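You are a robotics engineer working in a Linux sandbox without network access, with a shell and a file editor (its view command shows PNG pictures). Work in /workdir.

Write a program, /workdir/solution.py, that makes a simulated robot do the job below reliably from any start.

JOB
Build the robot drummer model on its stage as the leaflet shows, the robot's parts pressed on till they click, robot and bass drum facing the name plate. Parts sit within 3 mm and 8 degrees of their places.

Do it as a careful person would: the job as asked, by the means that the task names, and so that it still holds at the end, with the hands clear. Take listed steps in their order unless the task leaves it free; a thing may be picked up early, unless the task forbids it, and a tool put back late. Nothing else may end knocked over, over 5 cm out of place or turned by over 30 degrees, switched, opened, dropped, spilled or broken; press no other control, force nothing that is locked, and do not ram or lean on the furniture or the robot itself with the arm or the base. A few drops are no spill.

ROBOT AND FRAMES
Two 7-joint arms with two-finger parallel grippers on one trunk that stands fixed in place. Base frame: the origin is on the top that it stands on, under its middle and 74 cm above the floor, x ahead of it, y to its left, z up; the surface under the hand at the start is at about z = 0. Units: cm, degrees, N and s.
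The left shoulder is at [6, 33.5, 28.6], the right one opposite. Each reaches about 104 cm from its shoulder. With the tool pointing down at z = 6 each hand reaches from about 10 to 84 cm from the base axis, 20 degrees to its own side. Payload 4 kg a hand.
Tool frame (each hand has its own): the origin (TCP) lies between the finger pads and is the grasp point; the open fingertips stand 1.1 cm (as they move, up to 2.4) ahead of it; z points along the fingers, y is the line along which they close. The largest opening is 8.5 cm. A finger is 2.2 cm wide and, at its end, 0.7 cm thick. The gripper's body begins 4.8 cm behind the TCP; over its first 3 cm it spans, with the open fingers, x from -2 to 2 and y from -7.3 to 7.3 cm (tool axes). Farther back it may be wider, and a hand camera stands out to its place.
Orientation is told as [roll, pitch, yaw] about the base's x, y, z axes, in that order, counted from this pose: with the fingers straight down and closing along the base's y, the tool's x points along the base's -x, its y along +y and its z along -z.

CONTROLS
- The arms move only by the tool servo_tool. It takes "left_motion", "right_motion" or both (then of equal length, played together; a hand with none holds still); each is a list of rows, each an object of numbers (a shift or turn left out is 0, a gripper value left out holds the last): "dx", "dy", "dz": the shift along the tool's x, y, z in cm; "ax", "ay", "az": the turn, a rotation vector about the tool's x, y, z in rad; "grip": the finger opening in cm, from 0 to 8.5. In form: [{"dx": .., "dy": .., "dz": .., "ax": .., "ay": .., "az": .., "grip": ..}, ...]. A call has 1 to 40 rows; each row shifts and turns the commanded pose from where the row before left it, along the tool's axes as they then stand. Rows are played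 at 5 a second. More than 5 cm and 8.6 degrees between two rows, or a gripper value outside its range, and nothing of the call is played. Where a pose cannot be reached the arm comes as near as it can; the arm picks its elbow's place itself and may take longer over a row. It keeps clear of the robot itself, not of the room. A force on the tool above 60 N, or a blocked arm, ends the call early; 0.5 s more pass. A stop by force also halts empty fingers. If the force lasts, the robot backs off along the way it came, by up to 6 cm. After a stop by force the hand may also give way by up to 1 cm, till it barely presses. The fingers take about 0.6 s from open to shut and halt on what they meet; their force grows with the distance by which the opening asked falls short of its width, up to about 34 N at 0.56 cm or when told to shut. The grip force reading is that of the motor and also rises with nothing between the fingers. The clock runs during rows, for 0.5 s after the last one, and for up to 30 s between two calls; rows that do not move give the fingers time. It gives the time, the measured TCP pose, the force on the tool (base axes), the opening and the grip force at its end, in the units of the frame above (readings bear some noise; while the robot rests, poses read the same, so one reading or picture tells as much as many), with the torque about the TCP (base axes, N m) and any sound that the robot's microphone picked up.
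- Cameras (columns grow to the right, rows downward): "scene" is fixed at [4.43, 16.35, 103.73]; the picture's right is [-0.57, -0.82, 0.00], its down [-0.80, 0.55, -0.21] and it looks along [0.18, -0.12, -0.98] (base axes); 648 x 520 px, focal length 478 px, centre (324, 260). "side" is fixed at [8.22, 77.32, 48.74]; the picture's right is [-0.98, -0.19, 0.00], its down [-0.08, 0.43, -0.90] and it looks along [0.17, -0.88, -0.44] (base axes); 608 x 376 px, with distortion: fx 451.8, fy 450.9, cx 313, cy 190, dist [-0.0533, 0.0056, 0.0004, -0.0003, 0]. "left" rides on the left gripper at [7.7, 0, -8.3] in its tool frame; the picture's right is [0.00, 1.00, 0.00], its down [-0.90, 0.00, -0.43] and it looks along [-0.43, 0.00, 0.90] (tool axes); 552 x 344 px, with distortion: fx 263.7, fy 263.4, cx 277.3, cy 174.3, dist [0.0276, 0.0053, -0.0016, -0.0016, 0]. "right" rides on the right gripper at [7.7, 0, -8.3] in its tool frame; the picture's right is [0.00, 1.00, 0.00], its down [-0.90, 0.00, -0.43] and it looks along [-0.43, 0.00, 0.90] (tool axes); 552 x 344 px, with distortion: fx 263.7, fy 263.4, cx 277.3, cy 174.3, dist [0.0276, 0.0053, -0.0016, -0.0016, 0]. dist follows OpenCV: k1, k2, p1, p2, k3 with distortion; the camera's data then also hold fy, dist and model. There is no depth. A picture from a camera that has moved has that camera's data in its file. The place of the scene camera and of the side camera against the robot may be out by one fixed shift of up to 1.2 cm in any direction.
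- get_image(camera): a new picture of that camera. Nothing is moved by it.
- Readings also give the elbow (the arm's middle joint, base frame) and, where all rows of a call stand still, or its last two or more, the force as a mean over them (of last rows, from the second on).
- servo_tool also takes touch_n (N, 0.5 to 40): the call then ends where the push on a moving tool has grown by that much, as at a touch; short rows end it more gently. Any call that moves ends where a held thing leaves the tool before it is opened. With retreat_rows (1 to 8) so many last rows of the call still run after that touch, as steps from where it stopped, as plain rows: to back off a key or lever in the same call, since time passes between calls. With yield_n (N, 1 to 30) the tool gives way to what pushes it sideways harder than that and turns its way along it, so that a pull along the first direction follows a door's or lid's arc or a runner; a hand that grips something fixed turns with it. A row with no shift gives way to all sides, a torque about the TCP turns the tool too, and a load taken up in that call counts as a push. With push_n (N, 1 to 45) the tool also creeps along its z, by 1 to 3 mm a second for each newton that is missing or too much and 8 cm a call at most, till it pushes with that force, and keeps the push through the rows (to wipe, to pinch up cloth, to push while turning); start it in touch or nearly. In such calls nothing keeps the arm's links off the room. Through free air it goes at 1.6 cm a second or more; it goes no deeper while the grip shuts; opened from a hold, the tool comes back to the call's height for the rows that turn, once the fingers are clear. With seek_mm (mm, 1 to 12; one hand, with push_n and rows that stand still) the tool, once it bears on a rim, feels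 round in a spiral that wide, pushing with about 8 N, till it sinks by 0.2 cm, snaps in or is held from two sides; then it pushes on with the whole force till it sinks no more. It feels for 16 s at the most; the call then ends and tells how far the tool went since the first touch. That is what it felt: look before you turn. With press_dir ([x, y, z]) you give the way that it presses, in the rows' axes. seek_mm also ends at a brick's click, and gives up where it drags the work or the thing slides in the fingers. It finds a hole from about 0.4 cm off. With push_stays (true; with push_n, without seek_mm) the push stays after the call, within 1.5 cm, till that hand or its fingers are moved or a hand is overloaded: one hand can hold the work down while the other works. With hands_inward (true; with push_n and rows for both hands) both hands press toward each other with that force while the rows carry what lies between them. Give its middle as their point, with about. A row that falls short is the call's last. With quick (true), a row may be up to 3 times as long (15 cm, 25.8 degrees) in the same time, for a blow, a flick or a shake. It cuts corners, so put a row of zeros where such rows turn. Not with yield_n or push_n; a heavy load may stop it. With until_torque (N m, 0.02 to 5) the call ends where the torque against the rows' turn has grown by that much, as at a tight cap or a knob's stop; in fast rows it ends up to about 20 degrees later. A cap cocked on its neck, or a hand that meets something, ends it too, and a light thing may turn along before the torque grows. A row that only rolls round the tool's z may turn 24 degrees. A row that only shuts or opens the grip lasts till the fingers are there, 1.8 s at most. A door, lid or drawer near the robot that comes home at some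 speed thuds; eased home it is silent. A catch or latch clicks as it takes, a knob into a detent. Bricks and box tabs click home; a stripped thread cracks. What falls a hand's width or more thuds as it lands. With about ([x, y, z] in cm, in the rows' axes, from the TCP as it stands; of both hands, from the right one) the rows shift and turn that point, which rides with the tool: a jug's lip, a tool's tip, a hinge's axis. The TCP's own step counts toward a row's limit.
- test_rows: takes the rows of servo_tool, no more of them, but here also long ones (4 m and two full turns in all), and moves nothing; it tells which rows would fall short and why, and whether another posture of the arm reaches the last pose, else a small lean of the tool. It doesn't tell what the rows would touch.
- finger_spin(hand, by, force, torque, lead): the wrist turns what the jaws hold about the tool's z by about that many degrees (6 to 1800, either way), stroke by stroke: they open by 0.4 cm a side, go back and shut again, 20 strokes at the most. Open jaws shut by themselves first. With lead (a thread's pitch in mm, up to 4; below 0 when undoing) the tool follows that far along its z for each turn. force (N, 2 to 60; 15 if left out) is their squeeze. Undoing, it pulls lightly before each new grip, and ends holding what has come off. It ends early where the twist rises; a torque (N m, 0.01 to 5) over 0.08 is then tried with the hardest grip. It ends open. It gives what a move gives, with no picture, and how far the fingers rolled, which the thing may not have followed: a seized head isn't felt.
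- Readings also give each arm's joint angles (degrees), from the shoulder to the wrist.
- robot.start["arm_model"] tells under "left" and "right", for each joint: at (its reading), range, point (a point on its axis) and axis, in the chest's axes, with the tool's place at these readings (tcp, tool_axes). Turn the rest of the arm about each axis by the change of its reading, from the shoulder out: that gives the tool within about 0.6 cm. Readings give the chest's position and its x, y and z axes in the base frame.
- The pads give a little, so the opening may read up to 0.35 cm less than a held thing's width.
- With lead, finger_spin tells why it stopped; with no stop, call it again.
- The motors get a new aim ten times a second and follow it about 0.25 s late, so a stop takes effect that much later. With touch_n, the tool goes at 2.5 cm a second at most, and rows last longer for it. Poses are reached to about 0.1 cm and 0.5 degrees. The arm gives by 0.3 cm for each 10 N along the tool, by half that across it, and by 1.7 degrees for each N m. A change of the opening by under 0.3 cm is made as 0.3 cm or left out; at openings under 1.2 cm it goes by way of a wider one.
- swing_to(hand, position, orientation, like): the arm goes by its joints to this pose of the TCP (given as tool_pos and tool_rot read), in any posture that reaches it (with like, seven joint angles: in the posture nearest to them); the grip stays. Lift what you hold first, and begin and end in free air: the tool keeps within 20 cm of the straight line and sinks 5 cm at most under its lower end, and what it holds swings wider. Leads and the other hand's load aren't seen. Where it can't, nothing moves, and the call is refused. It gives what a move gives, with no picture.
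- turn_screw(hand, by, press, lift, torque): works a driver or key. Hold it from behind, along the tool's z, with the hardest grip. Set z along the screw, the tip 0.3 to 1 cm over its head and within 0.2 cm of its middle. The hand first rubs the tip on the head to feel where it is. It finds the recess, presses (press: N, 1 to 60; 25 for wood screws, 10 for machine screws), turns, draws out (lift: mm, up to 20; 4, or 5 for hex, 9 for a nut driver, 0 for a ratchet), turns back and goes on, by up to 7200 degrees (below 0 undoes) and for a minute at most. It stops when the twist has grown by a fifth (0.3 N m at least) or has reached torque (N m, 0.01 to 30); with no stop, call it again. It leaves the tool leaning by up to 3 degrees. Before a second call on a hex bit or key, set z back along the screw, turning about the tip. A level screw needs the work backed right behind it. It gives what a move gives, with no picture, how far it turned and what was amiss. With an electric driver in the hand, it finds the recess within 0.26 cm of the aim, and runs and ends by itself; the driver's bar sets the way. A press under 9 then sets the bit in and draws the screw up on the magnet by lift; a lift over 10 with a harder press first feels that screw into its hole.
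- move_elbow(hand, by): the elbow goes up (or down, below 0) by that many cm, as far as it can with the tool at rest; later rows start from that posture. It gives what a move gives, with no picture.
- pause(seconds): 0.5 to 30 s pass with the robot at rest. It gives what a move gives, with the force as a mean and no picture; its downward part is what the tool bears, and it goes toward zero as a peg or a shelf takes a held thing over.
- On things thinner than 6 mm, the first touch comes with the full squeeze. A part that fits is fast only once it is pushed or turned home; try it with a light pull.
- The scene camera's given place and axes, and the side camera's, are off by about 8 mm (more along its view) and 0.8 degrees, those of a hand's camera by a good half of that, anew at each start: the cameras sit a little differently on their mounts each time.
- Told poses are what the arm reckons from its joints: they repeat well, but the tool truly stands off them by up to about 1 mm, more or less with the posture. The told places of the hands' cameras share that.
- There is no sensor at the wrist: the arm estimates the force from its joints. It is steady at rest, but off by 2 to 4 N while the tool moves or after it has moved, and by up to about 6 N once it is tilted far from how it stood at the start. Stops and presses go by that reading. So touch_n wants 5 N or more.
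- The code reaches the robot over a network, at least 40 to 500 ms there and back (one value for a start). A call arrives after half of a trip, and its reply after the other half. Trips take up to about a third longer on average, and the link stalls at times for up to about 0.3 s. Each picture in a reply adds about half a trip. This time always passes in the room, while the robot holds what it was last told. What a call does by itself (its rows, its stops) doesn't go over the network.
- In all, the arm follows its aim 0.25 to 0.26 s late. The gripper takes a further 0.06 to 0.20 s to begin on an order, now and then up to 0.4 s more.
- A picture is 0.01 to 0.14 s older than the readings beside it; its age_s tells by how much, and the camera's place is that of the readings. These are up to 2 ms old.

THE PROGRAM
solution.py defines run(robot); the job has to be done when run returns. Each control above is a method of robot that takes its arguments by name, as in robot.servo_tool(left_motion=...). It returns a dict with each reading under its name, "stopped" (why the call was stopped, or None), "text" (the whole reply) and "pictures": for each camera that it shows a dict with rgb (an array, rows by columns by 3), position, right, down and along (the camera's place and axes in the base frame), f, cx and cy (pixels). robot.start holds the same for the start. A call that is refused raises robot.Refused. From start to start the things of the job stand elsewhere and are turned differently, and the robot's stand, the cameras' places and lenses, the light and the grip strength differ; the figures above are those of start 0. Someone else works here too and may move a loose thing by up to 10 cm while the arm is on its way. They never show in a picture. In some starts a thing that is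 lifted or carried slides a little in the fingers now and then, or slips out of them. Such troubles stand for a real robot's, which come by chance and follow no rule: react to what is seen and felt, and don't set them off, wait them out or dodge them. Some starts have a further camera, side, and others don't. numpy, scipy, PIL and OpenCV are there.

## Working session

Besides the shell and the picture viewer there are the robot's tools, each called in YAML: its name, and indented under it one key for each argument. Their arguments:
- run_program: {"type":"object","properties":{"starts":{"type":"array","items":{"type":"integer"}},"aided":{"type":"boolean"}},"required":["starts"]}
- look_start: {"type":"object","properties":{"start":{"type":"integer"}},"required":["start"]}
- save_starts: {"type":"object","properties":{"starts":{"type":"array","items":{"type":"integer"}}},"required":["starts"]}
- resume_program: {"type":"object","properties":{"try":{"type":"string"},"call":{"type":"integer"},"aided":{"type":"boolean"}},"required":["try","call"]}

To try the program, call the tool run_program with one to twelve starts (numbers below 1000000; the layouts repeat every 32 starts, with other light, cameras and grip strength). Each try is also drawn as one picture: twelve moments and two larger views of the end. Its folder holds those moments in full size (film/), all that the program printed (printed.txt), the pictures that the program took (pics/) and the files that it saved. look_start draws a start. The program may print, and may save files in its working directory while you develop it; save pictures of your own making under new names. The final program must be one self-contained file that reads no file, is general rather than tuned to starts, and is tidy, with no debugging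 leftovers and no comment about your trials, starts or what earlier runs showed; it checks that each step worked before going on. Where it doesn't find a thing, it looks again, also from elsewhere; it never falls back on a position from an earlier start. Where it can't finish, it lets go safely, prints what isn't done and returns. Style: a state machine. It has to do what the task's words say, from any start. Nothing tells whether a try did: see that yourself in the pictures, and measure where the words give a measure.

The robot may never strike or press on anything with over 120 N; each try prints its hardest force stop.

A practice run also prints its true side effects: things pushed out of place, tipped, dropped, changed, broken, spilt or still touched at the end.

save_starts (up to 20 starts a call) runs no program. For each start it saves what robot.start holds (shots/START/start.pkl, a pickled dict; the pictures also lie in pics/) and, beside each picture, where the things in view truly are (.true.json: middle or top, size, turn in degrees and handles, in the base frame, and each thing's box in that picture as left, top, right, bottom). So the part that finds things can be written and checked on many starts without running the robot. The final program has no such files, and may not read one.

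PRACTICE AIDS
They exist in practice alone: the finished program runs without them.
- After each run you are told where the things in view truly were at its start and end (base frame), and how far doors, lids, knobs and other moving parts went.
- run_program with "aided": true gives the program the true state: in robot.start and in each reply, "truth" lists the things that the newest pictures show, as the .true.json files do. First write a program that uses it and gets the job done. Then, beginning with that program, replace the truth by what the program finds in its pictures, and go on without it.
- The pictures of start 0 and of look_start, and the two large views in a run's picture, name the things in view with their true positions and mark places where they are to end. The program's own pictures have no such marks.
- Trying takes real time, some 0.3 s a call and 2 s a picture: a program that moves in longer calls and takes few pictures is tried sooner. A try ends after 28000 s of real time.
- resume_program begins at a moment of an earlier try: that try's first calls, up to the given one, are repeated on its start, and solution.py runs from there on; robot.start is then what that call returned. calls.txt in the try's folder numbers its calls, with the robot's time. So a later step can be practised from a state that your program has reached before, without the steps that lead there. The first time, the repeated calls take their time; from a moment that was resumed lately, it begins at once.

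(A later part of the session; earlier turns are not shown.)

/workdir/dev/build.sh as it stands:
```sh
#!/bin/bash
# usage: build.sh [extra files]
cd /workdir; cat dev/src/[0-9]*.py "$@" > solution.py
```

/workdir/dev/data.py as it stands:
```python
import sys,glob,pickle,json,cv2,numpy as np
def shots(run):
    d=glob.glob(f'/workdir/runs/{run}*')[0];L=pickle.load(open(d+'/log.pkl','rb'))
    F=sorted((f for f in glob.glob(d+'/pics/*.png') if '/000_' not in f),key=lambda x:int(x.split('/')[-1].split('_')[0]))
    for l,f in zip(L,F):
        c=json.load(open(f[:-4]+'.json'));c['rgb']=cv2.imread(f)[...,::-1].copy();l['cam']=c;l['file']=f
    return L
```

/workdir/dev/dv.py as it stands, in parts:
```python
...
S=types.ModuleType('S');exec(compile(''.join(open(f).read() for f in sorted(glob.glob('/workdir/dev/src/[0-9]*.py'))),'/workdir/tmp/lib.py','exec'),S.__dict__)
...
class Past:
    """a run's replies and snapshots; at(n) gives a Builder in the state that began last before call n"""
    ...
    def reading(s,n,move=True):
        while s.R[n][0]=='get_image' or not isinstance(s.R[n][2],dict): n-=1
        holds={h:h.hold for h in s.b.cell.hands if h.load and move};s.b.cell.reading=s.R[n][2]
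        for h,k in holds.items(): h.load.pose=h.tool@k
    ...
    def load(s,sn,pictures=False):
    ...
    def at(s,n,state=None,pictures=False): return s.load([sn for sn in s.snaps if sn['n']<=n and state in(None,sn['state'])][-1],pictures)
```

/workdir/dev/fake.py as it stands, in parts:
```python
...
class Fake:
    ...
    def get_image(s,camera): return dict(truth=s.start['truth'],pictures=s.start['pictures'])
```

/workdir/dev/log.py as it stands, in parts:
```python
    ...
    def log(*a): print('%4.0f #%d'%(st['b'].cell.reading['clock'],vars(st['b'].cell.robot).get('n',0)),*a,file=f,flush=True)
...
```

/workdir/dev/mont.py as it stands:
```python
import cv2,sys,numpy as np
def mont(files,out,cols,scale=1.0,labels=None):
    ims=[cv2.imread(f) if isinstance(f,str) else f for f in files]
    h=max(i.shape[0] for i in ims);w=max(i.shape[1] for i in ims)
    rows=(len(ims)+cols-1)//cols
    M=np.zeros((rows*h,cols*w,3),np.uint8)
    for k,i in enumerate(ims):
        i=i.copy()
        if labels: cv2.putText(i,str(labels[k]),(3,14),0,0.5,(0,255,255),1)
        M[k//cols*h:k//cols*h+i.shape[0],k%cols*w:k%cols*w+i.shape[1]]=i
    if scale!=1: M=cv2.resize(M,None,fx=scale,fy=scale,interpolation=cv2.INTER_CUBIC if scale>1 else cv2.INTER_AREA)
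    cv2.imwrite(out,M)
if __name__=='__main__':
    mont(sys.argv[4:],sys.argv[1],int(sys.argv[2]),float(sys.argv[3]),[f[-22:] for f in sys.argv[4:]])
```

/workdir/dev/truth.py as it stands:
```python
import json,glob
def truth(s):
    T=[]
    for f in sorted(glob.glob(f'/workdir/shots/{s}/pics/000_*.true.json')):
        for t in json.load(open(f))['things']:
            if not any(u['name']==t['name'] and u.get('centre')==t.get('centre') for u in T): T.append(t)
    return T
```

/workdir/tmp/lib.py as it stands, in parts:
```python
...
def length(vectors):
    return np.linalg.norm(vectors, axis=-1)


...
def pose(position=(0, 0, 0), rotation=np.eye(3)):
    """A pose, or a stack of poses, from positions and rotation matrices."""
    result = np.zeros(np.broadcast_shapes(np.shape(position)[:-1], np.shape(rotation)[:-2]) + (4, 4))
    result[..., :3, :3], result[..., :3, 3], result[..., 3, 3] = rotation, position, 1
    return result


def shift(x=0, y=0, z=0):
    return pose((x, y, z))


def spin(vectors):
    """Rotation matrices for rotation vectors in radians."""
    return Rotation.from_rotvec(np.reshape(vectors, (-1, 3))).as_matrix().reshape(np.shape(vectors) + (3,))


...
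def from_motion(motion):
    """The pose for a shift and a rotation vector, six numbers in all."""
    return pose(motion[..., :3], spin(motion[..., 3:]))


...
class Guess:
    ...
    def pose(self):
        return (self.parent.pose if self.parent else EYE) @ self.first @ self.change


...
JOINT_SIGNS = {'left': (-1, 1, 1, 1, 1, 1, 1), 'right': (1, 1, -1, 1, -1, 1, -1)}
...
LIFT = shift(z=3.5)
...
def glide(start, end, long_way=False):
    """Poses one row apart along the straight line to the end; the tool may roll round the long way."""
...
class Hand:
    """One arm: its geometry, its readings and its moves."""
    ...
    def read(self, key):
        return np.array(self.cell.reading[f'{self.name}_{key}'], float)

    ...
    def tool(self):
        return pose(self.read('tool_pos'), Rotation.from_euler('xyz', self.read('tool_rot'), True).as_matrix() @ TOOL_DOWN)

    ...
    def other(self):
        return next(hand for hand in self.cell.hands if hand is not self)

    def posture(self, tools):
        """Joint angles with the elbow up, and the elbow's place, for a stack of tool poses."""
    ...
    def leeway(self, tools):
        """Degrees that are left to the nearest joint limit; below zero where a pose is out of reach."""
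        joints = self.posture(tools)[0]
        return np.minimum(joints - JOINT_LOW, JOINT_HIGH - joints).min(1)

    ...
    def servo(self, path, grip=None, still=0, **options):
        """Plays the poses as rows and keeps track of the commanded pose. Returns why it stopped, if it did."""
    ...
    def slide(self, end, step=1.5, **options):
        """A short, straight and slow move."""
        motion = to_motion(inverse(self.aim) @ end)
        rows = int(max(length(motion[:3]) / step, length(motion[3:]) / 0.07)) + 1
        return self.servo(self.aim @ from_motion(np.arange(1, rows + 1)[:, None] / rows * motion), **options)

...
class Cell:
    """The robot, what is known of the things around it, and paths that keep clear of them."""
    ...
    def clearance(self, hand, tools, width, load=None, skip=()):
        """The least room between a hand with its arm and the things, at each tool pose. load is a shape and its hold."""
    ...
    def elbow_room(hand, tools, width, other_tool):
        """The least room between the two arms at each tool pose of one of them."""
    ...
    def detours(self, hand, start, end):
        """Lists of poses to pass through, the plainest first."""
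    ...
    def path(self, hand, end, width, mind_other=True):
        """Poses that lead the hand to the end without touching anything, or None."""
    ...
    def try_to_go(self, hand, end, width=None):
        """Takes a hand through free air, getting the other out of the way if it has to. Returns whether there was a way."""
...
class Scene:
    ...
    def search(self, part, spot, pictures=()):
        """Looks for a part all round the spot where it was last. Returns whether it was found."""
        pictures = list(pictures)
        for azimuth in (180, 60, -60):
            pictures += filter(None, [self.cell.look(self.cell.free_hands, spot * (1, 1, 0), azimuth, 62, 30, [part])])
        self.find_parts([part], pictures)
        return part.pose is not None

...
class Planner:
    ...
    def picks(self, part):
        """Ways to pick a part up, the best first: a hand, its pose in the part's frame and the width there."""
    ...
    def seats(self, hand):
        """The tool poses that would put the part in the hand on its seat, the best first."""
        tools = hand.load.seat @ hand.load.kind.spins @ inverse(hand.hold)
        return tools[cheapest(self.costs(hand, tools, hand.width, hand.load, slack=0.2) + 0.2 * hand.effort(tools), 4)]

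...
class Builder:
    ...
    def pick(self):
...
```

```bash
cd /workdir && cat > /tmp/t.py <<'EOF'
from dv import *
from scipy.spatial.transform import Rotation as Rot
def fk(h,q):
    R=np.eye(3);ax=[];pt=[];p=h.shoulder.copy()
    for i,(a,L) in enumerate(zip('zyzyzyz',(0,0,h.upper_arm,0,h.forearm,0,h.wrist))):
        v=S.Z if a=='z' else S.Y;ax.append(R@v);pt.append(p.copy());R=R@S.spin(v*q[i]);p=p+R[:,2]*L
    ax=np.array(ax);pt=np.array(pt)
    return S.pose(p,R*(-1,-1,1)),np.r_[np.cross(ax,p-pt).T,ax.T],pt[3]
rows=[]
for run in ('020_start11','020_start0','020_start3'):
  P=Past(run);b=P.at(300)
  for i,(n,k,r) in enumerate(P.R):
    if n=='servo_tool' and isinstance(r,dict) and not r['stopped']:
        h=b.cell.hands['right_motion' in k];m=k[h.name+'_motion']
        if len(m)<6 or 'touch_n' in k or 'push_n' in k: continue
        P.reading(i-1,False);q=np.radians(h.read('joint angles')*S.JOINT_SIGNS[h.name]);q0=q.copy();T=fk(h,q)[0];hd0=h.posture(h.tool[None])[0][0,0]
        for row in m:
            d=np.array([row.get(x,0) for x in ('dx','dy','dz','ax','ay','az')]);T0=T
            for s in (.5,1):
                T=T0@S.from_motion(d*s)
                for it in range(2):
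                    C,J,e=fk(h,q);err=np.r_[T[:3,3]-C[:3,3],Rot.from_matrix(T[:3,:3]@C[:3,:3].T).as_rotvec()];q=q+np.linalg.pinv(J)@err
        P.reading(i,False);q1=h.read('joint angles')*S.JOINT_SIGNS[h.name]
        rows.append((np.degrees(q0[2]),h.posture(h.tool[None])[0][0,0]-hd0,q1[2]-np.degrees(q0[2]),np.degrees(q[2]-q0[2]),S.length(fk(h,q)[2]-h.read('elbow')),S.length(fk(h,np.radians(q1))[2]-h.read('elbow')),len(m),np.degrees(q0[0])*h.side))
R=np.array(rows);print(len(R),'pred err pct',np.percentile(R[:,4],[50,80,95,99]),'fk',np.percentile(R[:,5],[50,99]))
print(R[np.argsort(-np.abs(R[:,2]))[:25]].round(1))
EOF
dev/py /tmp/t.py; python3 - <<'EOF'
import json,glob,re
seen=set()
for s in (0,11):
  for f in glob.glob(f'/workdir/shots/{s}/pics/*.true.json'):
    T=json.load(open(f));T=T if isinstance(T,list) else next(v for v in T.values() if isinstance(v,list))
    for t in T:
        if not re.search('model|robot|leaflet',t['name']) and (s,t['name']) not in seen: seen.add((s,t['name']));print(s,str({k:v for k,v in t.items() if k not in('box',)})[:200])
EOF
```

```text
408 pred err pct [0.7  0.96 1.56 6.87] fk [0.6  1.09]
[[  67.  -136.4 -113.1 -103.8    1.2    0.8   20.   -29.9]
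 [ -21.7  121.2   88.7  233.1    6.9    1.1   21.    15.8]
 [  11.7  -84.1  -64.1 -130.5   16.8    0.9   13.   -17.7]
 [ -13.8  -28.2   57.7   50.3    2.     0.8    9.   -44.2]
 [  -8.8   28.9  -54.   -38.3    7.1    1.     8.   -75.8]
 [  -3.6  -63.   -51.8  -55.2    0.2    1.    20.   -19.5]
 [  44.5  -67.7  -48.1  -48.6    1.     0.5   19.    11.3]
 [   1.6   94.4   47.5   50.     1.3    0.9   17.   -84.2]
 [ -31.    99.7   47.1   46.4    0.9    0.6   18.   -48.4]
 [ -15.4   95.7   46.8   49.     0.8    0.7   22.   -74.7]
 [ -46.1   89.3   44.6   43.5    1.6    0.5   19.    13.1]
 [   2.6   23.7  -44.6  -29.5    5.5    0.8    7.   -80.8]
 [ -37.6   60.8   44.2   42.4    1.4    0.5   18.    26.2]
 [  -9.1  -78.2  -43.4  -44.4    1.1    0.9   15.    27.8]
 [  13.3   65.9   42.4   43.     1.6    1.    13.   -34.1]
 [ -99.5  -54.2   40.5   38.6    0.6    1.    11.    69.9]
 [   1.9  -78.3  -40.4  -43.     0.3    0.8   15.    13.6]
 [ -63.3   31.6   36.7   13.    12.6    0.7   21.     6.9]
 [  -7.1  -34.6  -36.6  -37.3    1.1    0.8   19.   -53.9]
 [ -12.6  -74.5  -35.7  -39.8    1.4    0.9   18.   -49.6]
 [ -45.    62.6   35.5   36.7    0.9    0.5   16.    -7.4]
 [   9.7  -97.2  -35.   -45.1    2.9    0.7   20.     4. ]
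 [  15.9  -46.4  -34.2  -34.2    0.9    0.6   22.    14.1]
 [  -3.7  -49.3  -34.   -32.2    0.3    0.7   22.    -1.7]
 [  25.6  -17.6  -33.8  -35.2    1.2    0.6   20.   -34.8]]
```

```bash
cd /workdir && sed -n '352,386p' runs/020_start11/log.txt | cut -c1-200; echo; sed -n '432,470p' runs/020_start11/log.txt | cut -c1-200
```

```text
1068 #521    push (12,) {} [ 0.02 -0.02 -0.02]  [-1.3  1.6 13.2] h 0.98
1070 #522 LINE_UP large cymbal's stand left
1070 #524    load True 0.17 [ 0.03  0.03  0.   -0.96  0.    0.36]
1070 #524    measure 2 [0.71 0.3 ] stage [ 0.02 -0.13  0.16] [0.25 0.03 2.46 0.18 0.77 0.  ]
1074 #528    load True 0.20 [-0.05 -0.02  0.09  0.94  0.19 -0.35]
1074 #528    measure 2 [0.64 0.28] stage [-0.    0.11 -0.16] [-0.09  0.06  1.21 -0.13 -0.92  0.  ]
1074 #528 SEAT large cymbal's stand left
1080 #530    stop left row 12 ( [27.19  7.05  9.07] [-0.8  0.5  1.4] h 0.04
1082 #531    push (8,) {} [ 0.02 -0.02 -0.02]  [-1.3  1.4  8.4] h 0.02
1082 #533    load True 0.27 [-0.    0.02  0.02  0.1   0.06 -0.06]
1082 #533    measure 2 [0.66 0.27] stage [-0.01  0.02 -0.  ] [-0.2   0.06 -0.01  0.15 -0.25 -0.  ]
1086 #535 CHECK large cymbal's stand left
1086 #537    measure 2 [0.74 0.46] stage [-0.   -0.13  0.13] [-0.03  0.05 -0.11 -0.01 -0.24  0.  ]
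1086 #537 FIND small cymbal's stand left
1086 #537 PICK small cymbal's stand left
1086 #537    no way right [ 50.91 -14.66  12.09] [-0.25 -0.24 -0.94]
1086 #537    no way right [ 50.39 -15.97  11.49] [-0.21 -0.08 -0.97]
1086 #537    no way right [ 50.8  -14.76  11.71] [-0.25 -0.24 -0.94]
1086 #537    no way right [ 50.5  -15.93  11.98] [-0.21 -0.08 -0.97]
1108 #542    refine True 0.30 [-0.15  0.02 -0.06  0.25  0.76 -0.  ]
1113 #544    stop left row 8 (l [ 49.35 -16.38   7.25] [ 0.2 -1.   1.6] 
1113 #544   !! the fingers met something on the way
1113 #544 RECOVER small cymbal's stand left
1115 #547    measure 2 [0.63] stage [ 0.13 -0.11  0.06]
1115 #547 FIND small cymbal's stand left
1115 #547    no way right [ 47.37 -21.64  12.87] [-0.47  0.1  -0.88]
1127 #552    confirm small cymbal's stand False 0.18 False [ 45.18 -16.53   0.96  15.15  40.82  39.  ]
1127 #552    confirm small cymbal's stand False 0.17 False [ 45.18 -16.53   0.96  15.15  40.82  39.  ]
1127 #552    confirm small cymbal's stand False 0.11 False None
1127 #552    confirm small cymbal's stand False 0.10 False None
1127 #552    confirm small cymbal's stand False 0.07 False None
1127 #552    found [("small cymbal's stand", False)]
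1146 #560    confirm small cymbal's stand True 0.33 True [ 45.15 -16.61   0.86   3.5   45.46   8.69]
1146 #560    found []
1146 #560 PICK small cymbal's stand left

1199 #583    stop right row 9 (right hand): the arm was blocked (upper arm on something outside); the commanded po [ 45.92 -15.53  18.3 ] [ 0.4 -0.4  0.5] 
1199 #583   !! the right arm was stopped: stopped in row 9 (right hand): the arm was blocked (upper arm on something outside); the commanded pose is now the measured one
1199 #583 RECOVER small cymbal's stand left
1201 #586    measure 2 [0.76] stage [ 0.    0.   -0.02]
1201 #586 FIND large cymbal left
1201 #586 PICK large cymbal left
1212 #589    refine True 0.74 [-0.14 -0.01 -0.01 -0.04  0.    0.  ]
1218 #592    grip right at [ 0.26 10.6  -0.04] g [-0.46  0.27  3.23] [ 0.22 -0.13 -0.97] w 1.25/1.30 tilt 15
1220 #593 CARRY large cymbal right
1220 #594    load True 0.68 [ 0.02 -0.   -0.09  0.14  0.28 -0.08]
1224 #595    stop right row 13 (right hand): the held thing left the tool; the commanded pose is now the measured  [27.39  7.01 19.36] [-0.3  1.  -1.1] h 4.04
1224 #595   !! the right arm was stopped: stopped in row 13 (right hand): the held thing left the tool; the commanded pose is now the measured one
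1224 #595 RECOVER large cymbal right
1224 #597    measure 2 [0.74] stage [-0.08  0.1  -0.07]
1224 #597 FIND large cymbal right
1235 #602    confirm large cymbal False 0.04 False [ 27.     7.28   1.16  -0.27   0.35 179.25]
1235 #602    confirm large cymbal False 0.05 False [ 27.     7.28   1.16  -0.27   0.35 179.25]
1235 #602    confirm large cymbal True 0.83 True [  18.      4.63    0.94    0.11   -0.35 -179.4 ]
1235 #602    found []
1235 #602 PICK large cymbal right
1247 #606    refine True 0.76 [ 0.13  0.06 -0.08  0.13 -0.03  0.  ]
1254 #609    grip left at [17.88  4.56  0.86] g [-0.18  0.5   3.23] [ 0.09 -0.24 -0.97] w 1.28/1.30 tilt 15
1256 #610 CARRY large cymbal left
1256 #611    load True 0.75 [ 0.01  0.14 -0.08 -1.02 -0.5   0.16]
1256 #611    no way left [27.47  7.21 18.92] [-0.2   0.14 -0.97]
1256 #611    no way left [27.38  7.07 18.91] [-0.14  0.2  -0.97]
1256 #611    no way left [27.24  6.97 18.91] [-0.06  0.24 -0.97]
1256 #611    no way left [27.52  7.37 18.92] [-0.24  0.06 -0.97]
1256 #611 PASS_ON large cymbal left
1256 #611    no way left [38.28 13.76 11.2 ] [-0.31 -0.86 -0.41]
1256 #611    no way left [44.51 11.29 11.3 ] [-0.07 -0.98 -0.21]
1256 #611    no way left [39.67 11.4  12.47] [-0.45 -0.82 -0.35]
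1256 #611 SET_DOWN large cymbal left
1272 #613    stop left row 17 ( [31.12 26.29  4.1 ] [-0.1  1.4  0.4] h -11.31
1276 #615 FIND large cymbal left
1298 #623    confirm large cymbal True 0.85 True [  30.86   26.82    0.95    0.35   -0.   -179.26]
1298 #623 PICK large cymbal left
1304 #625    refine True 0.76 [-0.    0.05 -0.09  0.02  0.02 -0.  ]
1310 #628    grip left at [30.86 26.77  0.86] g [-0.21  0.57  3.52] [ 0.09 -0.24 -0.97] w 1.28/1.30 tilt 15
```

```bash
cd /workdir && cat > dev/sm.py <<'EOF'
"""compact summary of logs: per part the states with their times, the seating numbers and troubles"""
import sys,re,glob
for pat in sys.argv[1:]:
  for d in sorted(glob.glob(f'/workdir/runs/{pat}')):
    L=open(d+'/log.txt').read().split('\n');print('==',d[14:]);cur=None;s=''
    for i,l in enumerate(L):
        m=re.match(r'\s*(\d+) #(\d+) ([A-Z_]+) (.*?) ?(left|right)?$',l)
        if m:
            t,n,st,part=m.groups()[:4]
            if part!=cur or st=='REVIEW': print(s) if s else 0;cur=part;s=f'{t:>4} #{n} {part[:9]}{part[-5:] if "stand" in part else ""}:'
            s+=' '+{'FIND':'f','PICK':'P','CARRY':'c','LINE_UP':'L','SEAT':'S','CHECK':'k','PRESS':'pr','PASS_ON':'PASS','RECOVER':''}.get(st,st)
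        elif '!!' in l: s+=' !!'+l.split('!!')[1][:38]+'#'+l.split('#')[1].split()[0]
        elif ' grip ' in l: s+='(%s %s t%s)'%(l.split('grip ')[1][0],re.search(r'w (\S+)',l).group(1),l.split()[-1])
        elif ' stop ' in l and ' h ' in l: s+=' h'+l.split()[-1]
        elif ' push ' in l: s+=' p'+re.search(r'\((\d+)',l).group(1)+('*' if 'snap' in l else '')+('>'+l.split()[-1] if ' h ' in l else '')
        elif 'no way' in l: s+='~'
        elif ' measure ' in l and st=='LINE_UP': s+='.'
        elif ' confirm ' in l and st=='FIND': s+='i'
    print(s)
EOF
python3 dev/sm.py '020_start[013]'
```

```text
== 020_start0
   0 #0 : SURVEY
  82 #43 legs: f P(r 3.60/3.60 t10) c L.. S h0.12 p28*>-0.03 k
 156 #71 torso: f P(r 2.79/2.85 t0) c L.. S h0.14 p28*>-0.04 k
 202 #98 right arm: f P(r 1.64/1.55 t27) c PASS(l 1.21/1.20 t12) c L.. S h0.73 L.. S h0.78 L.. S h0.75 L.. S h0.80 L.. S h0.09 p8>0.06 k pr p28* k
 309 #179 left arm: fii P(l 1.61/1.55 t7) c PASS(r 1.21/1.20 t72) c L.. S h0.21 p8>0.18 k pr p28* k
 422 #239 head: f P(r 3.81/3.80 t21) c L.. S h0.73 p12>0.44 p28*>-0.08 k
 463 #265 snare dru: f P !! it is not where it was#268  fiii P(r 4.31/4.40 t14) c L.. S h-0.05 p8>-0.06 k
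 526 #301 floor tom: f P(l 4.53/4.60 t15) c L.. S h-0.01 p8>-0.03 k
 568 #327 bass drum: f P(l 4.00/4.00 t1) c~ L.. S h0.08 p8>0.06 k
 624 #356 large tom: f P(l 4.00/4.00 t31) c L.. S h-0.04 p8>-0.07 k
 658 #380 small tom: f P(r 3.04/3.00 t3) c L.. S h0.06 p8>0.04 k
 699 #406 large cymstand: f P(l 1.21/1.20 t15) c L.. S h0.08 p8>0.07 k
 741 #432 small cymstand: f P(r 1.21/1.20 t15) c~ L.. S h0.05 p8>0.03 k
 798 #462 large cym: f P(r 1.27/1.30 t16) c L.. S h0.86 p12>0.83 L.. S p8>-0.13 k
 851 #498 small cym: f P(r 1.27/1.30 t14) c L.. S p8>-0.14 k
 890 #523 : REVIEW FINISH
 928 #538 1 80.6516: END
== 020_start1
   0 #0 : SURVEY
  83 #45 legs: f P(r 3.60/3.60 t10) c L.. S h0.09 p28*>0.01 k
 156 #73 torso: f P(r 4.00/4.00 t7) c PASS(l 2.81/2.85 t47) c L.. S h0.13 p28*>-0.03 k
 227 #113 right arm: f P(l 1.60/1.55 t6) c PASS(r 1.21/1.20 t59) c L.. S h0.16 p8>0.15 k pr p28* k
 311 #162 left arm: fii P(l 1.60/1.55 t3) c PASS(r 1.21/1.20 t83) c L.. S h0.82 L.. S h0.84 L.. S h0.13 p8>0.12 k pr p28* k
 428 #239 head: fiii P(r 2.59/2.65 t19) c L.. S h0.66 p12>0.48 p28*>-0.01 k
 487 #276 snare dru: f P(r 4.36/4.40 t0) c L.. S h0.05 p8>0.04 k
 536 #304 floor tom: f P(l 4.55/4.60 t15) c L.. S h-0.02 p8>-0.04 k
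 579 #332 bass drum: f P(l 4.00/4.00 t2) c~ L.. S h0.08 p8>0.05 k
 628 #360 large tom: f P(l 4.00/4.00 t30) c L.. S p8>-0.09 k
 670 #386 small tom: f P(l 2.95/3.00 t13) c L.. S h-0.05 p8>-0.09 k
 710 #412 large cymstand: f P(l 1.21/1.20 t15) c L.. S h0.03 p8>0.02 k
 742 #436 small cymstand: f P(r 1.15/1.20 t15) c L.. S h0.05 p8>0.05 k
 790 #464 large cym: f P(l 1.28/1.30 t15) c L.. S p8>-0.12 k
 832 #491 small cym: f P(r 1.28/1.30 t15) c~~~ L.. S p8>-0.19 k
 879 #518 : REVIEW FINISH
 908 #530 0 83.1631: END
== 020_start3
   0 #0 : SURVEY
  74 #42 legs: f P(r 3.60/3.60 t1) c L.. S h0.17 p28*>0.02 k
 139 #68 torso: f P(r 2.81/2.85 t0) c~~ L.. S h0.17 p28*>0.03 k
 192 #97 right arm: f P(r 1.20/1.20 t10) c L.. S h0.10 p8>0.03 k pr p28* k
 241 #132 left arm: f P(r 1.20/1.20 t10) c L.. S h0.14 p8>0.06 k pr p28* k
 294 #167 head: fiiii P(r 2.59/2.65 t19) c L.. S h0.72 p12>0.32 p28*>0.02 k
 367 #209 snare dru: f P(l 4.37/4.40 t15) c L.. S h0.01 p8>-0.00 k
 400 #233 floor tom: f P(l 4.60/4.60 t15) c L.. S h0.01 p8>0.00 k
 447 #261 bass drum: f P(l 4.00/4.00 t1) c~ L.. S h0.04 p8>0.02 k
 487 #287 large tom: f P(l 4.00/4.00 t31) c L.. S h0.82 p12>0.76 L.. S h-0.06 p8>-0.08 k
 539 #323 small tom: f P(l 3.00/3.00 t29) c L.. S h-0.07 p8>-0.08 k
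 572 #347 large cymstand: f P(l 1.20/1.20 t15) c L.. S h0.01 p8>-0.00 k
 616 #374 small cymstand: f P(r 1.20/1.20 t15) c~~ L... S h0.02 p8>0.00 k
 671 #406 large cym: f P(r 1.27/1.30 t0) c L.. S p8>-0.17 k
 716 #433 small cym: f P(l 1.27/1.30 t15) c L.. S h-0.12 p8>-0.13 k
 755 #460 : REVIEW FINISH
 791 #474 0 79.3337: END
```

```bash
cd /workdir && awk '/#11[0-9] LINE_UP/,/PRESS/' runs/020_start0/log.txt | grep -v "LINE_UP\|SEAT\| load" | cut -c1-170 | head -34; echo; awk '/#(18[0-9]|19[0-9]) (CARRY|LINE_UP)/,/PRESS/' runs/020_start1/log.txt | grep -v "LINE_UP\|SEAT\| load" | cut -c1-170 | head -24
```

```text
 370 #191 CARRY left arm right
 385 #197    watch [17.05  0.02 11.51] own [-12.41  -0.37  12.64]
 385 #199    measure 2 [0.73 0.65 0.58] stage [-0.02 -0.02  0.02] [ 0.08 -0.14  3.52 -0.09  0.5   0.34] [-0.01 -0.   -0.02  0.13  0.14  0.13]
 388 #203    measure 2 [0.73 0.7  0.56] stage [0.   0.01 0.01] [ 0.    0.    1.25 -0.34 -0.05 -0.89] [-0.   -0.01 -0.02  0.22 -0.04  0.83]
 392 #205    stop right row 7 (r [39.94 -5.63 12.71] [-0.5 -0.2  3.4] h 0.82
 393 #208    measure 2 [0.74 0.67 0.58] stage [-0.01  0.01 -0.03] [ 0.01  0.02  2.81  0.32 -0.21  0.94] [-0.02 -0.01 -0.02  0.17  0.13 -0.08]
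 396 #212    measure 2 [0.73 0.7  0.56] stage [0.01 0.   0.  ] [-0.05 -0.09  1.26 -0.14  0.31 -0.97] [-0.01 -0.01 -0.01  0.18 -0.05  0.87]
 400 #214    stop right row 6 (r [39.98 -5.59 12.76] [ 0.1 -1.6  4.1] h 0.84
 401 #217    measure 2 [0.73 0.66 0.57] stage [-0.02 -0.01  0.  ] [-0.06  0.05  2.88  0.04 -0.51  1.01] [-0.01 -0.   -0.01  0.14  0.13  0.01]
 404 #221    measure 2 [0.73 0.7  0.56] stage [ 0.03  0.01 -0.  ] [-0.02 -0.04  1.25 -0.12  0.35 -0.81] [-0.01 -0.01 -0.02  0.22 -0.05  0.84]
 409 #223    stop right row 12 ( [39.95 -5.66 12.04] [-0.5  0.8  4.7] h 0.13
 410 #224    push (8,) {} [ 0.    0.   -0.02]  [-1.4 -0.1  8. ] h 0.12
 410 #226    measure 2 [0.72 0.69 0.6 ] stage [-0.    0.01 -0.01] [ 0.08 -0.04  0.11  0.38 -0.38 -0.14] [-0.02  0.01  0.   -0.08  0.01  0.7 ]
 414 #228 CHECK left arm right
 414 #230    measure 2 [0.73 0.75 0.61] stage [-0.    0.01  0.02] [ 0.07  0.02  0.18  4.43 -0.9   0.49] [-0.02 -0.02 -0.02  0.22  0.09 -0.07]
 414 #230 PRESS left arm right
```

```bash
cd /workdir && awk '/CARRY right arm left/,/PRESS/' runs/020_start0/log.txt | grep -v "LINE_UP\|SEAT\| load" | cut -c1-170 | head -34; cat > /tmp/t.py <<'EOF'
from dv import *
def diag(run,n,state):
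    P=Past(run);b=P.at(n,state);c=b.cell
    def ttg(hand,end,width=None):
        w=hand.width if width is None else max(width,hand.width)
        ld=hand.load and (hand.load.shape,hand.hold)
        print(hand.name,end[:3,3],end[:3,2],'start %.2f end %.2f'%tuple(c.clearance(hand,np.array([hand.aim,end]),w,ld,[hand.load])),'j0',hand.posture(hand.aim[None])[0][0].round(),'j1',hand.posture(end[None])[0][0].round(),end=' ')
        p=c.path(hand,end,w,mind_other=False);print('path',p is not None,end=' ')
        if p is not None: print('elbow %.1f'%c.elbow_room(hand,p,S.OPEN,hand.other.aim).min(),end='')
        print();return False
    c.try_to_go=ttg;return b
b=diag('020_start11',537,'PICK')
try: b.pick()
except S.Setback: pass
b=diag('020_start11',610,'CARRY');[b.cell.try_to_go(b.hand,S.LIFT@t) for t in b.planner.seats(b.hand)];print(b.hand.other.aim[:3,3])
b=diag('020_start1',503,'CARRY');print(b.part.name);[b.cell.try_to_go(b.hand,S.LIFT@t) for t in b.planner.seats(b.hand)];print(b.hand.other.aim[:3,3])
b=diag('020_start3',386,'CARRY');print(b.part.name);[b.cell.try_to_go(b.hand,S.LIFT@t) for t in b.planner.seats(b.hand)];print(b.hand.other.aim[:3,3])
b=diag('020_start3',268,'CARRY');print(b.part.name);[b.cell.try_to_go(b.hand,S.LIFT@t) for t in b.planner.seats(b.hand)];print(b.hand.other.aim[:3,3])
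EOF
dev/py /tmp/t.py
```

```text
 237 #116 CARRY right arm left
 248 #120    watch [-23.58  -0.08   9.6 ] own [ 4.75  0.08 13.77]
 248 #122    measure 2 [0.69 0.53 0.53] stage [-0.03 -0.08  0.08] [-0.05  0.18  3.47 -1.16 -0.46 -0.47] [-0.03 -0.01 -0.03  0.35 -0.13  0.06]
 252 #126    measure 2 [0.73 0.61 0.53] stage [ 0.02 -0.03 -0.  ] [-0.08  0.06  1.31  0.8  -0.04  0.58] [-0.03  0.01 -0.02  0.46  0.02 -0.48]
 256 #128    stop left row 8 (l [40.16  0.68 12.07] [-1.2 -0.2  2.8] h 0.73
 258 #131    measure 2 [0.72 0.55 0.55] stage [0.   0.01 0.01] [-0.01  0.05  2.72  0.21  0.   -0.25] [-0.03 -0.   -0.02  0.45 -0.23 -0.15]
 261 #135    measure 2 [0.73 0.6  0.54] stage [-0.01 -0.01 -0.02] [ 0.06 -0.07  1.29 -0.36 -0.17  0.11] [-0.03  0.01 -0.02  0.34 -0.03 -0.47]
 265 #137    stop left row 7 (l [40.17  0.66 12.11] [-0.1 -0.6  2.6] h 0.78
 266 #140    measure 2 [0.71 0.55 0.55] stage [-0.    0.01 -0.01] [-0.01  0.11  2.76 -0.3   0.21 -0.42] [-0.02  0.   -0.02  0.53 -0.15 -0.02]
 270 #144    measure 2 [0.73 0.59 0.52] stage [-0.   -0.01  0.02] [-0.02  0.01  1.26  0.49 -0.35  0.57] [-0.03  0.02 -0.02  0.47 -0.01 -0.56]
 274 #146    stop left row 6 (l [40.13  0.65 12.11] [ 0.5 -0.7  2.5] h 0.75
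 275 #149    measure 2 [0.71 0.54 0.53] stage [ 0.    0.01 -0.01] [ 0.11  0.03  2.72 -0.29 -0.09 -0.23] [-0.02 -0.   -0.02  0.37 -0.17 -0.19]
 279 #153    measure 2 [0.73 0.61 0.54] stage [-0.01  0.01  0.02] [ 0.01 -0.02  1.27 -0.15 -0.04  0.17] [-0.03  0.01 -0.02  0.41  0.02 -0.18]
 282 #155    stop left row 6 (l [40.18  0.76 12.12] [-0.6 -1.3  2.9] h 0.80
 284 #158    measure 2 [0.72 0.56 0.53] stage [-0.01  0.01  0.  ] [-0.14  0.06  2.69 -0.9  -0.06 -0.45] [-0.02 -0.01 -0.01  0.44 -0.13  0.09]
 287 #162    measure 2 [0.72 0.6  0.52] stage [-0.   -0.02 -0.02] [ 0.05  0.04  1.35  1.14 -0.12  0.67] [-0.03  0.01 -0.01  0.31  0.02 -0.65]
 292 #164    stop left row 13 ( [40.1   0.69 11.43] [ 0.3 -1.   1.8] h 0.09
 294 #165    push (8,) {} [ 0.01  0.   -0.05]  [0.6 0.4 8.5] h 0.06
 294 #167    measure 2 [0.72 0.61 0.5 ] stage [0.01 0.01 0.01] [-0.01 -0.02  0.06  1.09  0.11  0.09] [-0.04  0.01 -0.    0.34  0.03 -0.37]
 298 #169 CHECK right arm left
 298 #171    measure 2 [0.68 0.66 0.57] stage [0.   0.01 0.  ] [-0.05 -0.03  0.15  3.26  0.1   0.3 ] [-0.02  0.01 -0.03  0.47 -0.11 -0.53]
 298 #171 PRESS right arm left
right [ 50.91 -14.66  12.09] [-0.25 -0.24 -0.94] start 2.55 end 1.21 j0 [-16.  68.   0. 129.  71.  85. 114.] j1 [  26.   48.    0.   71.   -6.   80. -128.] path False 
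right [ 50.39 -15.97  11.49] [-0.21 -0.08 -0.97] start 2.55 end 0.34 j0 [-16.  68.   0. 129.  71.  85. 114.] j1 [  21.   43.    0.   82.    0.   68. -152.] path False 
right [ 50.8  -14.76  11.71] [-0.25 -0.24 -0.94] start 2.55 end 1.07 j0 [-16.  68.   0. 129.  71.  85. 114.] j1 [  26.   48.    0.   72.   -6.   79. -128.] path False 
right [ 50.5  -15.93  11.98] [-0.21 -0.08 -0.97] start 2.55 end 0.25 j0 [-16.  68.   0. 129.  71.  85. 114.] j1 [  21.   43.    0.   81.    0.   69. -152.] path False 
left [ 50.5  -15.93  11.98] [-0.21 -0.08 -0.97] start 0.47 end 0.69 j0 [-55.  28.   0. 106.   4.  60.  11.] j1 [-42.  65.   0.  34. -11.  88. 146.] path True elbow -0.6
left [ 50.39 -15.97  11.49] [-0.21 -0.08 -0.97] start 0.47 end 0.63 j0 [-55.  28.   0. 106.   4.  60.  11.] j1 [-42.  65.   0.  35. -11.  87. 146.] path True elbow 0.2
left [ 50.58 -15.9   12.37] [-0.21 -0.08 -0.97] start 0.47 end 0.92 j0 [-55.  28.   0. 106.   4.  60.  11.] j1 [-42.  64.   0.  33. -11.  89. 146.] path True elbow -1.0
left [ 50.65 -15.88  12.66] [-0.21 -0.08 -0.97] start 0.47 end 1.12 j0 [-55.  28.   0. 106.   4.  60.  11.] j1 [-42.  64.   0.  33. -11.  89. 146.] path True elbow 2.0
left [27.48  7.11 18.99] [-0.22  0.13 -0.97] start 1.62 end 1.17 j0 [-68.  32.   0. 116.   0.  47.   1.] j1 [-47.  22.   0. 104.  -4.  68. -15.] path False 
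left [27.56  7.28 18.99] [-0.25  0.05 -0.97] start 1.62 end 1.17 j0 [-68.  32.   0. 116.   0.  47.   1.] j1 [-43.  21.   0. 107.  -9.  65. -29.] path False 
left [27.35  6.97 18.98] [-0.16  0.2  -0.97] start 1.62 end 1.17 j0 [-68.  32.   0. 116.   0.  47.   1.] j1 [-51.  22.   0. 104.   0.  69.  -1.] path False 
left [27.18  6.89 18.98] [-0.08  0.24 -0.97] start 1.62 end 1.17 j0 [-68.  32.   0. 116.   0.  47.   1.] j1 [-55.  22.   0. 104.   5.  68.  12.] path False 
[ 31.79 -26.1   23.93]
small cymbal
right [ 32.42 -11.85  19.07] [-0.2  -0.17 -0.96] start 1.62 end 2.00 j0 [ 65.  34.   0. 112.  -5.  49. -12.] j1 [ 39.  23.   0. 103.  -1.  70.  -1.] path False 
right [ 32.13 -11.79  19.07] [-0.05 -0.26 -0.96] start 1.62 end 2.00 j0 [ 65.  34.   0. 112.  -5.  49. -12.] j1 [ 47.  21.   0. 106.  -9.  66. -29.] path False 
right [ 32.28 -11.8   19.07] [-0.13 -0.23 -0.96] start 1.62 end 2.01 j0 [ 65.  34.   0. 112.  -5.  49. -12.] j1 [ 43.  23.   0. 104.  -5.  69. -15.] path False 
right [ 32.54 -11.95  19.07] [-0.25 -0.09 -0.96] start 1.62 end 2.02 j0 [ 65.  34.   0. 112.  -5.  49. -12.] j1 [ 35.  23.   0. 103.   4.  69.  13.] path False 
[40. 26. 24.]
small cymbal's stand
right [43.29 12.88 12.59] [-0.1   0.24 -0.97] start 2.56 end 2.45 j0 [  15.   35.    0.  100.   17.   53. -127.] j1 [ 44.  44.   0.  78.  18.  54. -78.] path True elbow -5.3
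right [43.38 12.94 12.59] [-0.18  0.19 -0.96] start 2.56 end 1.82 j0 [  15.   35.    0.  100.   17.   53. -127.] j1 [ 43.  47.   0.  71.  17.  63. -97.] path False 
right [43.18 12.86 12.59] [-0.01  0.26 -0.97] start 2.56 end 2.45 j0 [  15.   35.    0.  100.   17.   53. -127.] j1 [ 45.  41.   0.  84.  15.  46. -56.] path True elbow -6.1
right [43.07 12.88 12.59] [ 0.08  0.25 -0.97] start 2.56 end 2.37 j0 [  15.   35.    0.  100.   17.   53. -127.] j1 [ 48.  39.   0.  88.  10.  40. -30.] path False 
[40. 14. 24.]
bass drum
left [44.11  3.51 12.  ] [ 0. -0. -1.] start 3.05 end 1.53 j0 [ -15.   26.    0.  116.   -2.   37. -103.] j1 [-38.  35.   0.  95.   0.  50.  46.] path True elbow 3.0
[26.93 -3.95 13.96]
```

```bash
cd /workdir && cat >> dev/dv.py <<'EOF'
def why_path(c,hand,end,w,count=8):
    ld=hand.load and (hand.load.shape,hand.hold);start=hand.aim;sr,er=c.clearance(hand,np.array([start,end]),w,ld,[hand.load])
    import collections;K=collections.Counter()
    for k,d in enumerate(c.detours(hand,start,end)):
        path=start[None];res=None
        for stop in [*d,end]:
            if np.allclose(stop,path[-1],atol=1e-3): continue
            legs=[S.glide(path[-1],stop,l) for l in (0,1)];ok=[l for l in legs if hand.leeway(l).min()>min(hand.leeway(start[None])[0]-1,0)]
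            if not ok:
                j=hand.posture(legs[0])[0];res='joint%d'%(1+np.minimum(j-S.JOINT_LOW,S.JOINT_HIGH-j).min(0).argmin()),'';break
            path=np.concatenate([path,ok[0]])
        else:
            want=np.minimum(1.7,np.min([h+.1*np.maximum(S.length(path[:,:3,3]-t[:3,3])-6,0) for h,t in((sr,start),(er,end))],0))-.2
            R={t.name:(c.clearance(hand,path,w,ld,[o for o in c.things if o is not t])-want) for t in c.things if t.pose is not None and t is not hand.load}
            n=min(R,key=lambda n:R[n].min());res=n if R[n].min()<0 else 'OK','%.2f at %s'%(R[n].min(),path[R[n].argmin(),:3,3].round())
        K[res[0]]+=1
        if k<count: print('  ',k,*res,end=';')
    print('\n  ',K)
EOF
cat > /tmp/t.py <<'EOF'
from dv import *
for run,n in (('020_start11',610),('020_start1',503),('020_start3',386)):
    P=Past(run);b=P.at(n,'CARRY');t=b.planner.seats(b.hand)[1];print(run,b.hand.aim[:3,3],b.hand.aim[:3,2]);why_path(b.cell,b.hand,S.LIFT@t,b.hand.width,6)
P=Past('020_start11');b=P.at(537,'PICK');h,g,w=b.planner.picks(b.part)[0];why_path(b.cell,h,b.part.pose@g@S.BACK,8.5,6)
EOF
dev/py /tmp/t.py
```

```text
020_start11 [18.06  4.09  7.59] [-0.09  0.24 -0.97]
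   0 large cymbal's stand -1.13 at [24.  6. 15.];   1 large tom -1.01 at [22.  5. 15.];   2 large tom -1.12 at [18.  4. 16.];   3 large tom -1.10 at [18.  4. 17.];   4 large tom -1.04 at [18.  4. 14.];   5 large tom -1.07 at [18.  4. 14.];
   Counter({'large tom': 74, 'rack': 32, 'joint7': 13, "large cymbal's stand": 9, 'small tom': 8, 'trunk': 5, 'board': 4, 'head': 3, 'bass drum': 3, 'joint4': 1, 'right arm': 1, 'torso': 1, 'small cymbal': 1})
020_start1 [21.65 -3.54  7.53] [-0.05 -0.25 -0.97]
   0 small tom -1.31 at [28. -8. 15.];   1 small tom -1.31 at [28. -8. 16.];   2 small tom -0.92 at [24. -6. 17.];   3 small tom -0.74 at [22. -4. 17.];   4 large cymbal -0.76 at [22. -4. 14.];   5 large cymbal -0.77 at [22. -4. 14.];
   Counter({'small tom': 58, 'large cymbal': 47, 'joint7': 17, "small cymbal's stand": 11, 'large tom': 10, 'trunk': 3, 'rack': 3, 'board': 2, 'left arm': 1, 'joint4': 1, 'head': 1, 'bass drum': 1})
020_start3 [ 45.52 -14.8   11.01] [-0.17  0.19 -0.97]
   0 large tom -2.39 at [44. -1. 12.];   1 large tom -2.31 at [44. -1. 12.];   2 bass drum -2.19 at [44.  3. 16.];   3 large tom -2.04 at [44.  3. 20.];   4 rack -1.89 at [ 46. -15.  24.];   5 joint7 ;
   Counter({'rack': 48, 'small tom': 20, 'right arm': 16, 'joint7': 14, 'head': 11, 'large tom': 10, 'left arm': 8, 'board': 7, 'bass drum': 6, 'leaflet': 4, 'joint4': 3, "large cymbal's stand": 2, 'torso': 2, 'stage': 2, 'snare drum': 1, 'floor tom': 1})
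   0 rack -3.15 at [ 40. -12.  16.];   1 rack -3.07 at [ 45. -13.  20.];   2 rack -3.88 at [ 47. -14.  24.];   3 rack -2.48 at [ 47. -26.  16.];   4 joint7 ;   5 rack -3.47 at [ 42. -15.  25.];
   Counter({'rack': 100, 'joint7': 25, 'joint4': 18, 'furniture': 4, 'leaflet': 3, 'board': 2, 'head': 1})
```

```bash
cd /workdir && sed -n '127,131p' runs/020_start0/calls.txt | cut -c1-150; cat > /tmp/seek.py <<'EOF'


def run(robot):
    cell=Cell.__new__(Cell);cell.robot=robot;cell.reading=robot.start;cell.sounds=''
    h=Hand.__new__(Hand);h.cell=cell;h.name='left';h.load=None;cell.hands=[h];h.aim=h.tool
    base=h.tool;base[:2,3]=(40.10,0.69);np.set_printoptions(precision=2,suppress=True)
    for dx,dy,mm in ((.07,0,3),(.2,0,3),(-.2,0,3),(0,.2,3),(0,-.2,3),(.1,0,3),(-.1,0,3),(0,.1,3),(0,-.1,3),(0,0,3)):
        h.slide(shift(z=12.7-h.aim[2,3])@h.aim,step=.4);T=base.copy();T[:3,3]=(40.1+dx,.69+dy,12.6);h.slide(T,still=2)
        h.slide(shift(z=-1.5)@h.aim,step=.12,touch_n=6);a=h.tool[:3,3];t=cell.reading['clock']
        if a[2]>11.8:
            h.servo([],still=5,push_n=8,seek_mm=mm,press_dir=(-h.tool[2,:3]).tolist())
        print(dx,dy,a,h.tool[:3,3],h.read('contact_force'),'%.1f'%(cell.reading['clock']-t),str(cell.reading['stopped'])[:150],cell.sounds)
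    robot.get_image(camera='right')
EOF
dev/build.sh /tmp/seek.py
```

```text
127 253.9 s servo_tool
128 256.1 s servo_tool
129 257.6 s servo_tool
130 257.8 s get_image
131 258.0 s get_image
```

resume_program:
  try: "020_start0"
  call: 128

```text
start 0: the program ran to its end; ended at 363 s after 38 calls; force stops 0; side effects: dr arm1 is still touched; picture: runs/021_start0/film.png
truly, at the start (base frame, cm): model stage middle [37.3, -2.5, 2.2], turned -90.0 degrees; model bass drum middle [42.8, 17.5, 5.3], turned -90.0 degrees; small model tom middle [12.6, 13.4, 1.4], turned -132.0 degrees; large model tom middle [20.7, 31.2, 2.7], turned 92.0 degrees; model floor tom middle [43.3, 30.0, 3.5], turned -90.0 degrees; model snare drum middle [22.8, 4.4, 3.4], turned 53.0 degrees; model cymbal stand middle [33.8, 13.3, 6.3], turned -145.0 degrees; large model cymbal middle [14.0, 21.6, 0.8], turned -173.0 degrees; model cymbal stand middle [45.3, -19.5, 6.3], turned -90.0 degrees; small model cymbal middle [14.8, -8.3, 0.8], turned -178.0 degrees; seated robot legs middle [43.3, -35.5, 3.7], turned -90.0 degrees; robot torso middle [43.8, -27.0, 3.6], turned -90.0 degrees; robot arm middle [14.2, -23.6, 0.6], turned 169.0 degrees; robot arm middle [24.1, -32.3, 1.5], turned -119.0 degrees; robot head middle [27.4, -43.3, 1.6], turned -170.0 degrees; drummer leaflet middle [63.4, -4.2, 13.3], turned -91.0 degrees
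truly, at the end (base frame, cm): model stage middle [37.2, -2.2, 2.2], turned -89.0 degrees; model bass drum middle [42.8, 17.5, 5.3], turned -90.0 degrees; small model tom middle [12.6, 13.4, 1.4], turned -132.0 degrees; large model tom middle [20.7, 31.2, 2.7], turned 92.0 degrees; model floor tom middle [43.3, 30.0, 3.5], turned -90.0 degrees; model snare drum middle [22.8, 4.4, 3.4], turned 53.0 degrees; model cymbal stand middle [33.8, 13.3, 6.3], turned -145.0 degrees; large model cymbal middle [14.0, 21.6, 0.8], turned -173.0 degrees; model cymbal stand middle [45.3, -19.5, 6.3], turned -90.0 degrees; small model cymbal middle [14.8, -8.3, 0.8], turned -178.0 degrees; seated robot legs middle [41.6, -2.1, 5.3], turned -89.0 degrees; robot torso middle [43.0, -2.1, 9.8], turned -89.0 degrees; robot arm middle [14.2, -23.6, 0.6], turned 169.0 degrees; robot arm middle [40.3, 1.1, 11.2], turned -90.0 degrees; robot head middle [27.4, -43.3, 1.6], turned -171.0 degrees; green project board middle [34.3, -2.5, 0.5], turned -90.0 degrees
0.07 0 [40.12  0.71 12.05] [39.9   1.05 11.11] [ 0.1 -1.4  3. ] 15.4 stopped in row 5 (left hand): it sank and bears again, or is held from two sides; the commanded pose is now the measured one 
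0.2 0 [40.33  0.64 11.98] [39.99  1.14 11.14] [-0.6 -1.5  1.8] 9.7 stopped in row 5 (left hand): it sank and bears again, or is held from two sides; the commanded pose is now the measured one 
-0.2 0 [39.92  0.68 12.46] [39.61  0.87 11.47] [-0.2  0.5  2.4] 5.8 stopped in row 5 (left hand): it sank and bears again, or is held from two sides; the commanded pose is now the measured one 
0 0.2 [40.1   0.89 11.64] [40.1   0.89 11.64] [-1.2  0.1  2. ] 0.0 stopped in row 12 (left hand): the force on the tool changed by as much as was asked; the commanded pose now lies on the row's line, as far along as t 
0 -0.2 [40.14  0.47 12.39] [40.46  0.86 11.6 ] [ 0.1 -0.9  2.3] 7.0 stopped in row 5 (left hand): it sank and bears again, or is held from two sides; the commanded pose is now the measured one 
0.1 0 [40.22  0.63 12.35] [40.02  1.13 10.98] [-1.2 -1.5  2.8] 6.6 stopped in row 5 (left hand): it sank and bears again, or is held from two sides; the commanded pose is now the measured one 
-0.1 0 [40.02  0.75 11.42] [40.02  0.75 11.42] [-0.8 -0.7  2.5] 0.0 stopped in row 12 (left hand): the force on the tool changed by as much as was asked; the commanded pose now lies on the row's line, as far along as t 
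0 0.1 [40.11  0.76 11.45] [40.11  0.76 11.45] [-0.5 -1.   2.8] 0.0 stopped in row 13 (left hand): the force on the tool changed by as much as was asked; the commanded pose now lies on the row's line, as far along as t 
0 -0.1 [40.16  0.56 12.24] [40.31  1.03 11.4 ] [-0.2 -1.   1.4] 6.5 stopped in row 5 (left hand): it sank and bears again, or is held from two sides; the commanded pose is now the measured one 
0 0 [40.17  0.67 12.2 ] [40.29  1.11 11.36] [-0.4 -0.5  0.7] 5.9 stopped in row 5 (left hand): it sank and bears again, or is held from two sides; the commanded pose is now the measured one
```

```bash
cd /workdir && cat > dev/bias.py <<'EOF'
import sys,re,glob,collections,numpy as np
np.set_printoptions(precision=2,suppress=True,linewidth=200)
D=collections.defaultdict(lambda:collections.defaultdict(list));M=collections.defaultdict(list)
for pat in sys.argv[1:]:
  for d in sorted(glob.glob(f'/workdir/runs/{pat}')):
    st=None
    for l in open(d+'/log.txt'):
        m=re.match(r'\s*(\d+) #(\d+) ([A-Z_]+) (.*?) ?(left|right)?$',l.rstrip('\n'))
        if m:
            if m.group(3)=='SEAT': M[m.group(4)].append(0)
            if m.group(3)=='CHECK' and st=='SEAT': M[m.group(4)][-1]=1
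            st,part=m.group(3,4);continue
        if ' measure ' in l and st in('CHECK','SEAT'):
            v=[np.array(x.split(),float) for x in re.findall(r'\[([^\]]*)\]',l)]
            if len(v)>2 and abs(v[2][2])<.3: D[part][st].append(v[2])
for p,d in D.items():
    print('%-21s'%p,'hits %d/%d'%(sum(M[p]),len(M[p])),*['%s %s ±%s'%(s[0],np.median(v,0)[:3],np.std(v,0)[:3]) for s,v in d.items()],np.median(d['CHECK'],0)[3:])
EOF
python3 dev/bias.py '020_*'
```

```text
legs                  hits 4/4 S [-0.01  0.02  0.02] ±[0.02 0.02 0.01] C [-0.01  0.01  0.03] ±[0.01 0.01 0.01] [-0.15  0.06 -0.08]
torso                 hits 4/4 S [-0.01 -0.02 -0.01] ±[0.01 0.01 0.02] C [ 0.01 -0.01 -0.01] ±[0.01 0.01 0.01] [ 0.55 -0.21 -0.07]
right arm             hits 4/8 S [-0.02 -0.02  0.08] ±[0.02 0.03 0.02] C [-0.05 -0.01  0.09] ±[0.01 0.02 0.08] [ 1.58  0.14 -0.03]
left arm              hits 4/6 S [ 0.07 -0.04  0.1 ] ±[0.03 0.02 0.01] C [ 0.05 -0.01  0.11] ±[0.02 0.02 0.07] [ 2.33 -0.18  0.21]
head                  hits 4/4 S [ 0.04 -0.01  0.01] ±[0.03 0.04 0.03] C [-0.02 -0.01  0.05] ±[0.03 0.02 0.02] [0.1  0.35 0.39]
snare drum            hits 4/4 S [-0.02  0.   -0.01] ±[0.02 0.03 0.02] C [-0.03  0.03 -0.01] ±[0.02 0.03 0.01] [0.03 0.21 0.  ]
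floor tom             hits 4/4 S [ 0.01 -0.01 -0.01] ±[0.04 0.05 0.04] C [-0.03 -0.01 -0.04] ±[0.04 0.04 0.01] [ 0.14 -0.09  0.  ]
bass drum             hits 4/4 S [0.03 0.03 0.06] ±[0.02 0.02 0.02] C [0.01 0.01 0.02] ±[0.04 0.03 0.02] [ 0.18  0.24 -0.02]
large tom             hits 4/5 S [-0.01  0.04 -0.06] ±[0.02 0.02 0.01] C [ 0.    0.03 -0.07] ±[0.01 0.04 0.01] [0.4  0.04 0.  ]
small tom             hits 4/4 S [-0.04  0.04 -0.03] ±[0.05 0.02 0.03] C [ 0.01 -0.03 -0.04] ±[0.03 0.04 0.02] [ 0.14 -0.04  0.  ]
large cymbal's stand  hits 4/8 S [-0.06  0.01  0.04] ±[0.09 0.02 0.04] C [-0.04  0.01  0.01] ±[0.03 0.02 0.06] [-0.03 -0.07  0.  ]
small cymbal's stand  hits 3/3 S [ 0.   -0.02  0.05] ±[0.04 0.01 0.02] C [-0.02 -0.01  0.03] ±[0.03 0.02 0.  ] [-0.15  0.12  0.  ]
large cymbal          hits 4/5 S [ 0.01  0.   -0.12] ±[0.03 0.05 0.02] C [ 0.03  0.03 -0.1 ] ±[0.03 0.04 0.03] [0.02 0.01 0.  ]
small cymbal          hits 3/3 S [ 0.07 -0.01 -0.14] ±[0.04 0.03 0.02] C [ 0.   -0.01 -0.11] ±[0.03 0.03 0.01] [-0.09  0.04  0.  ]
```

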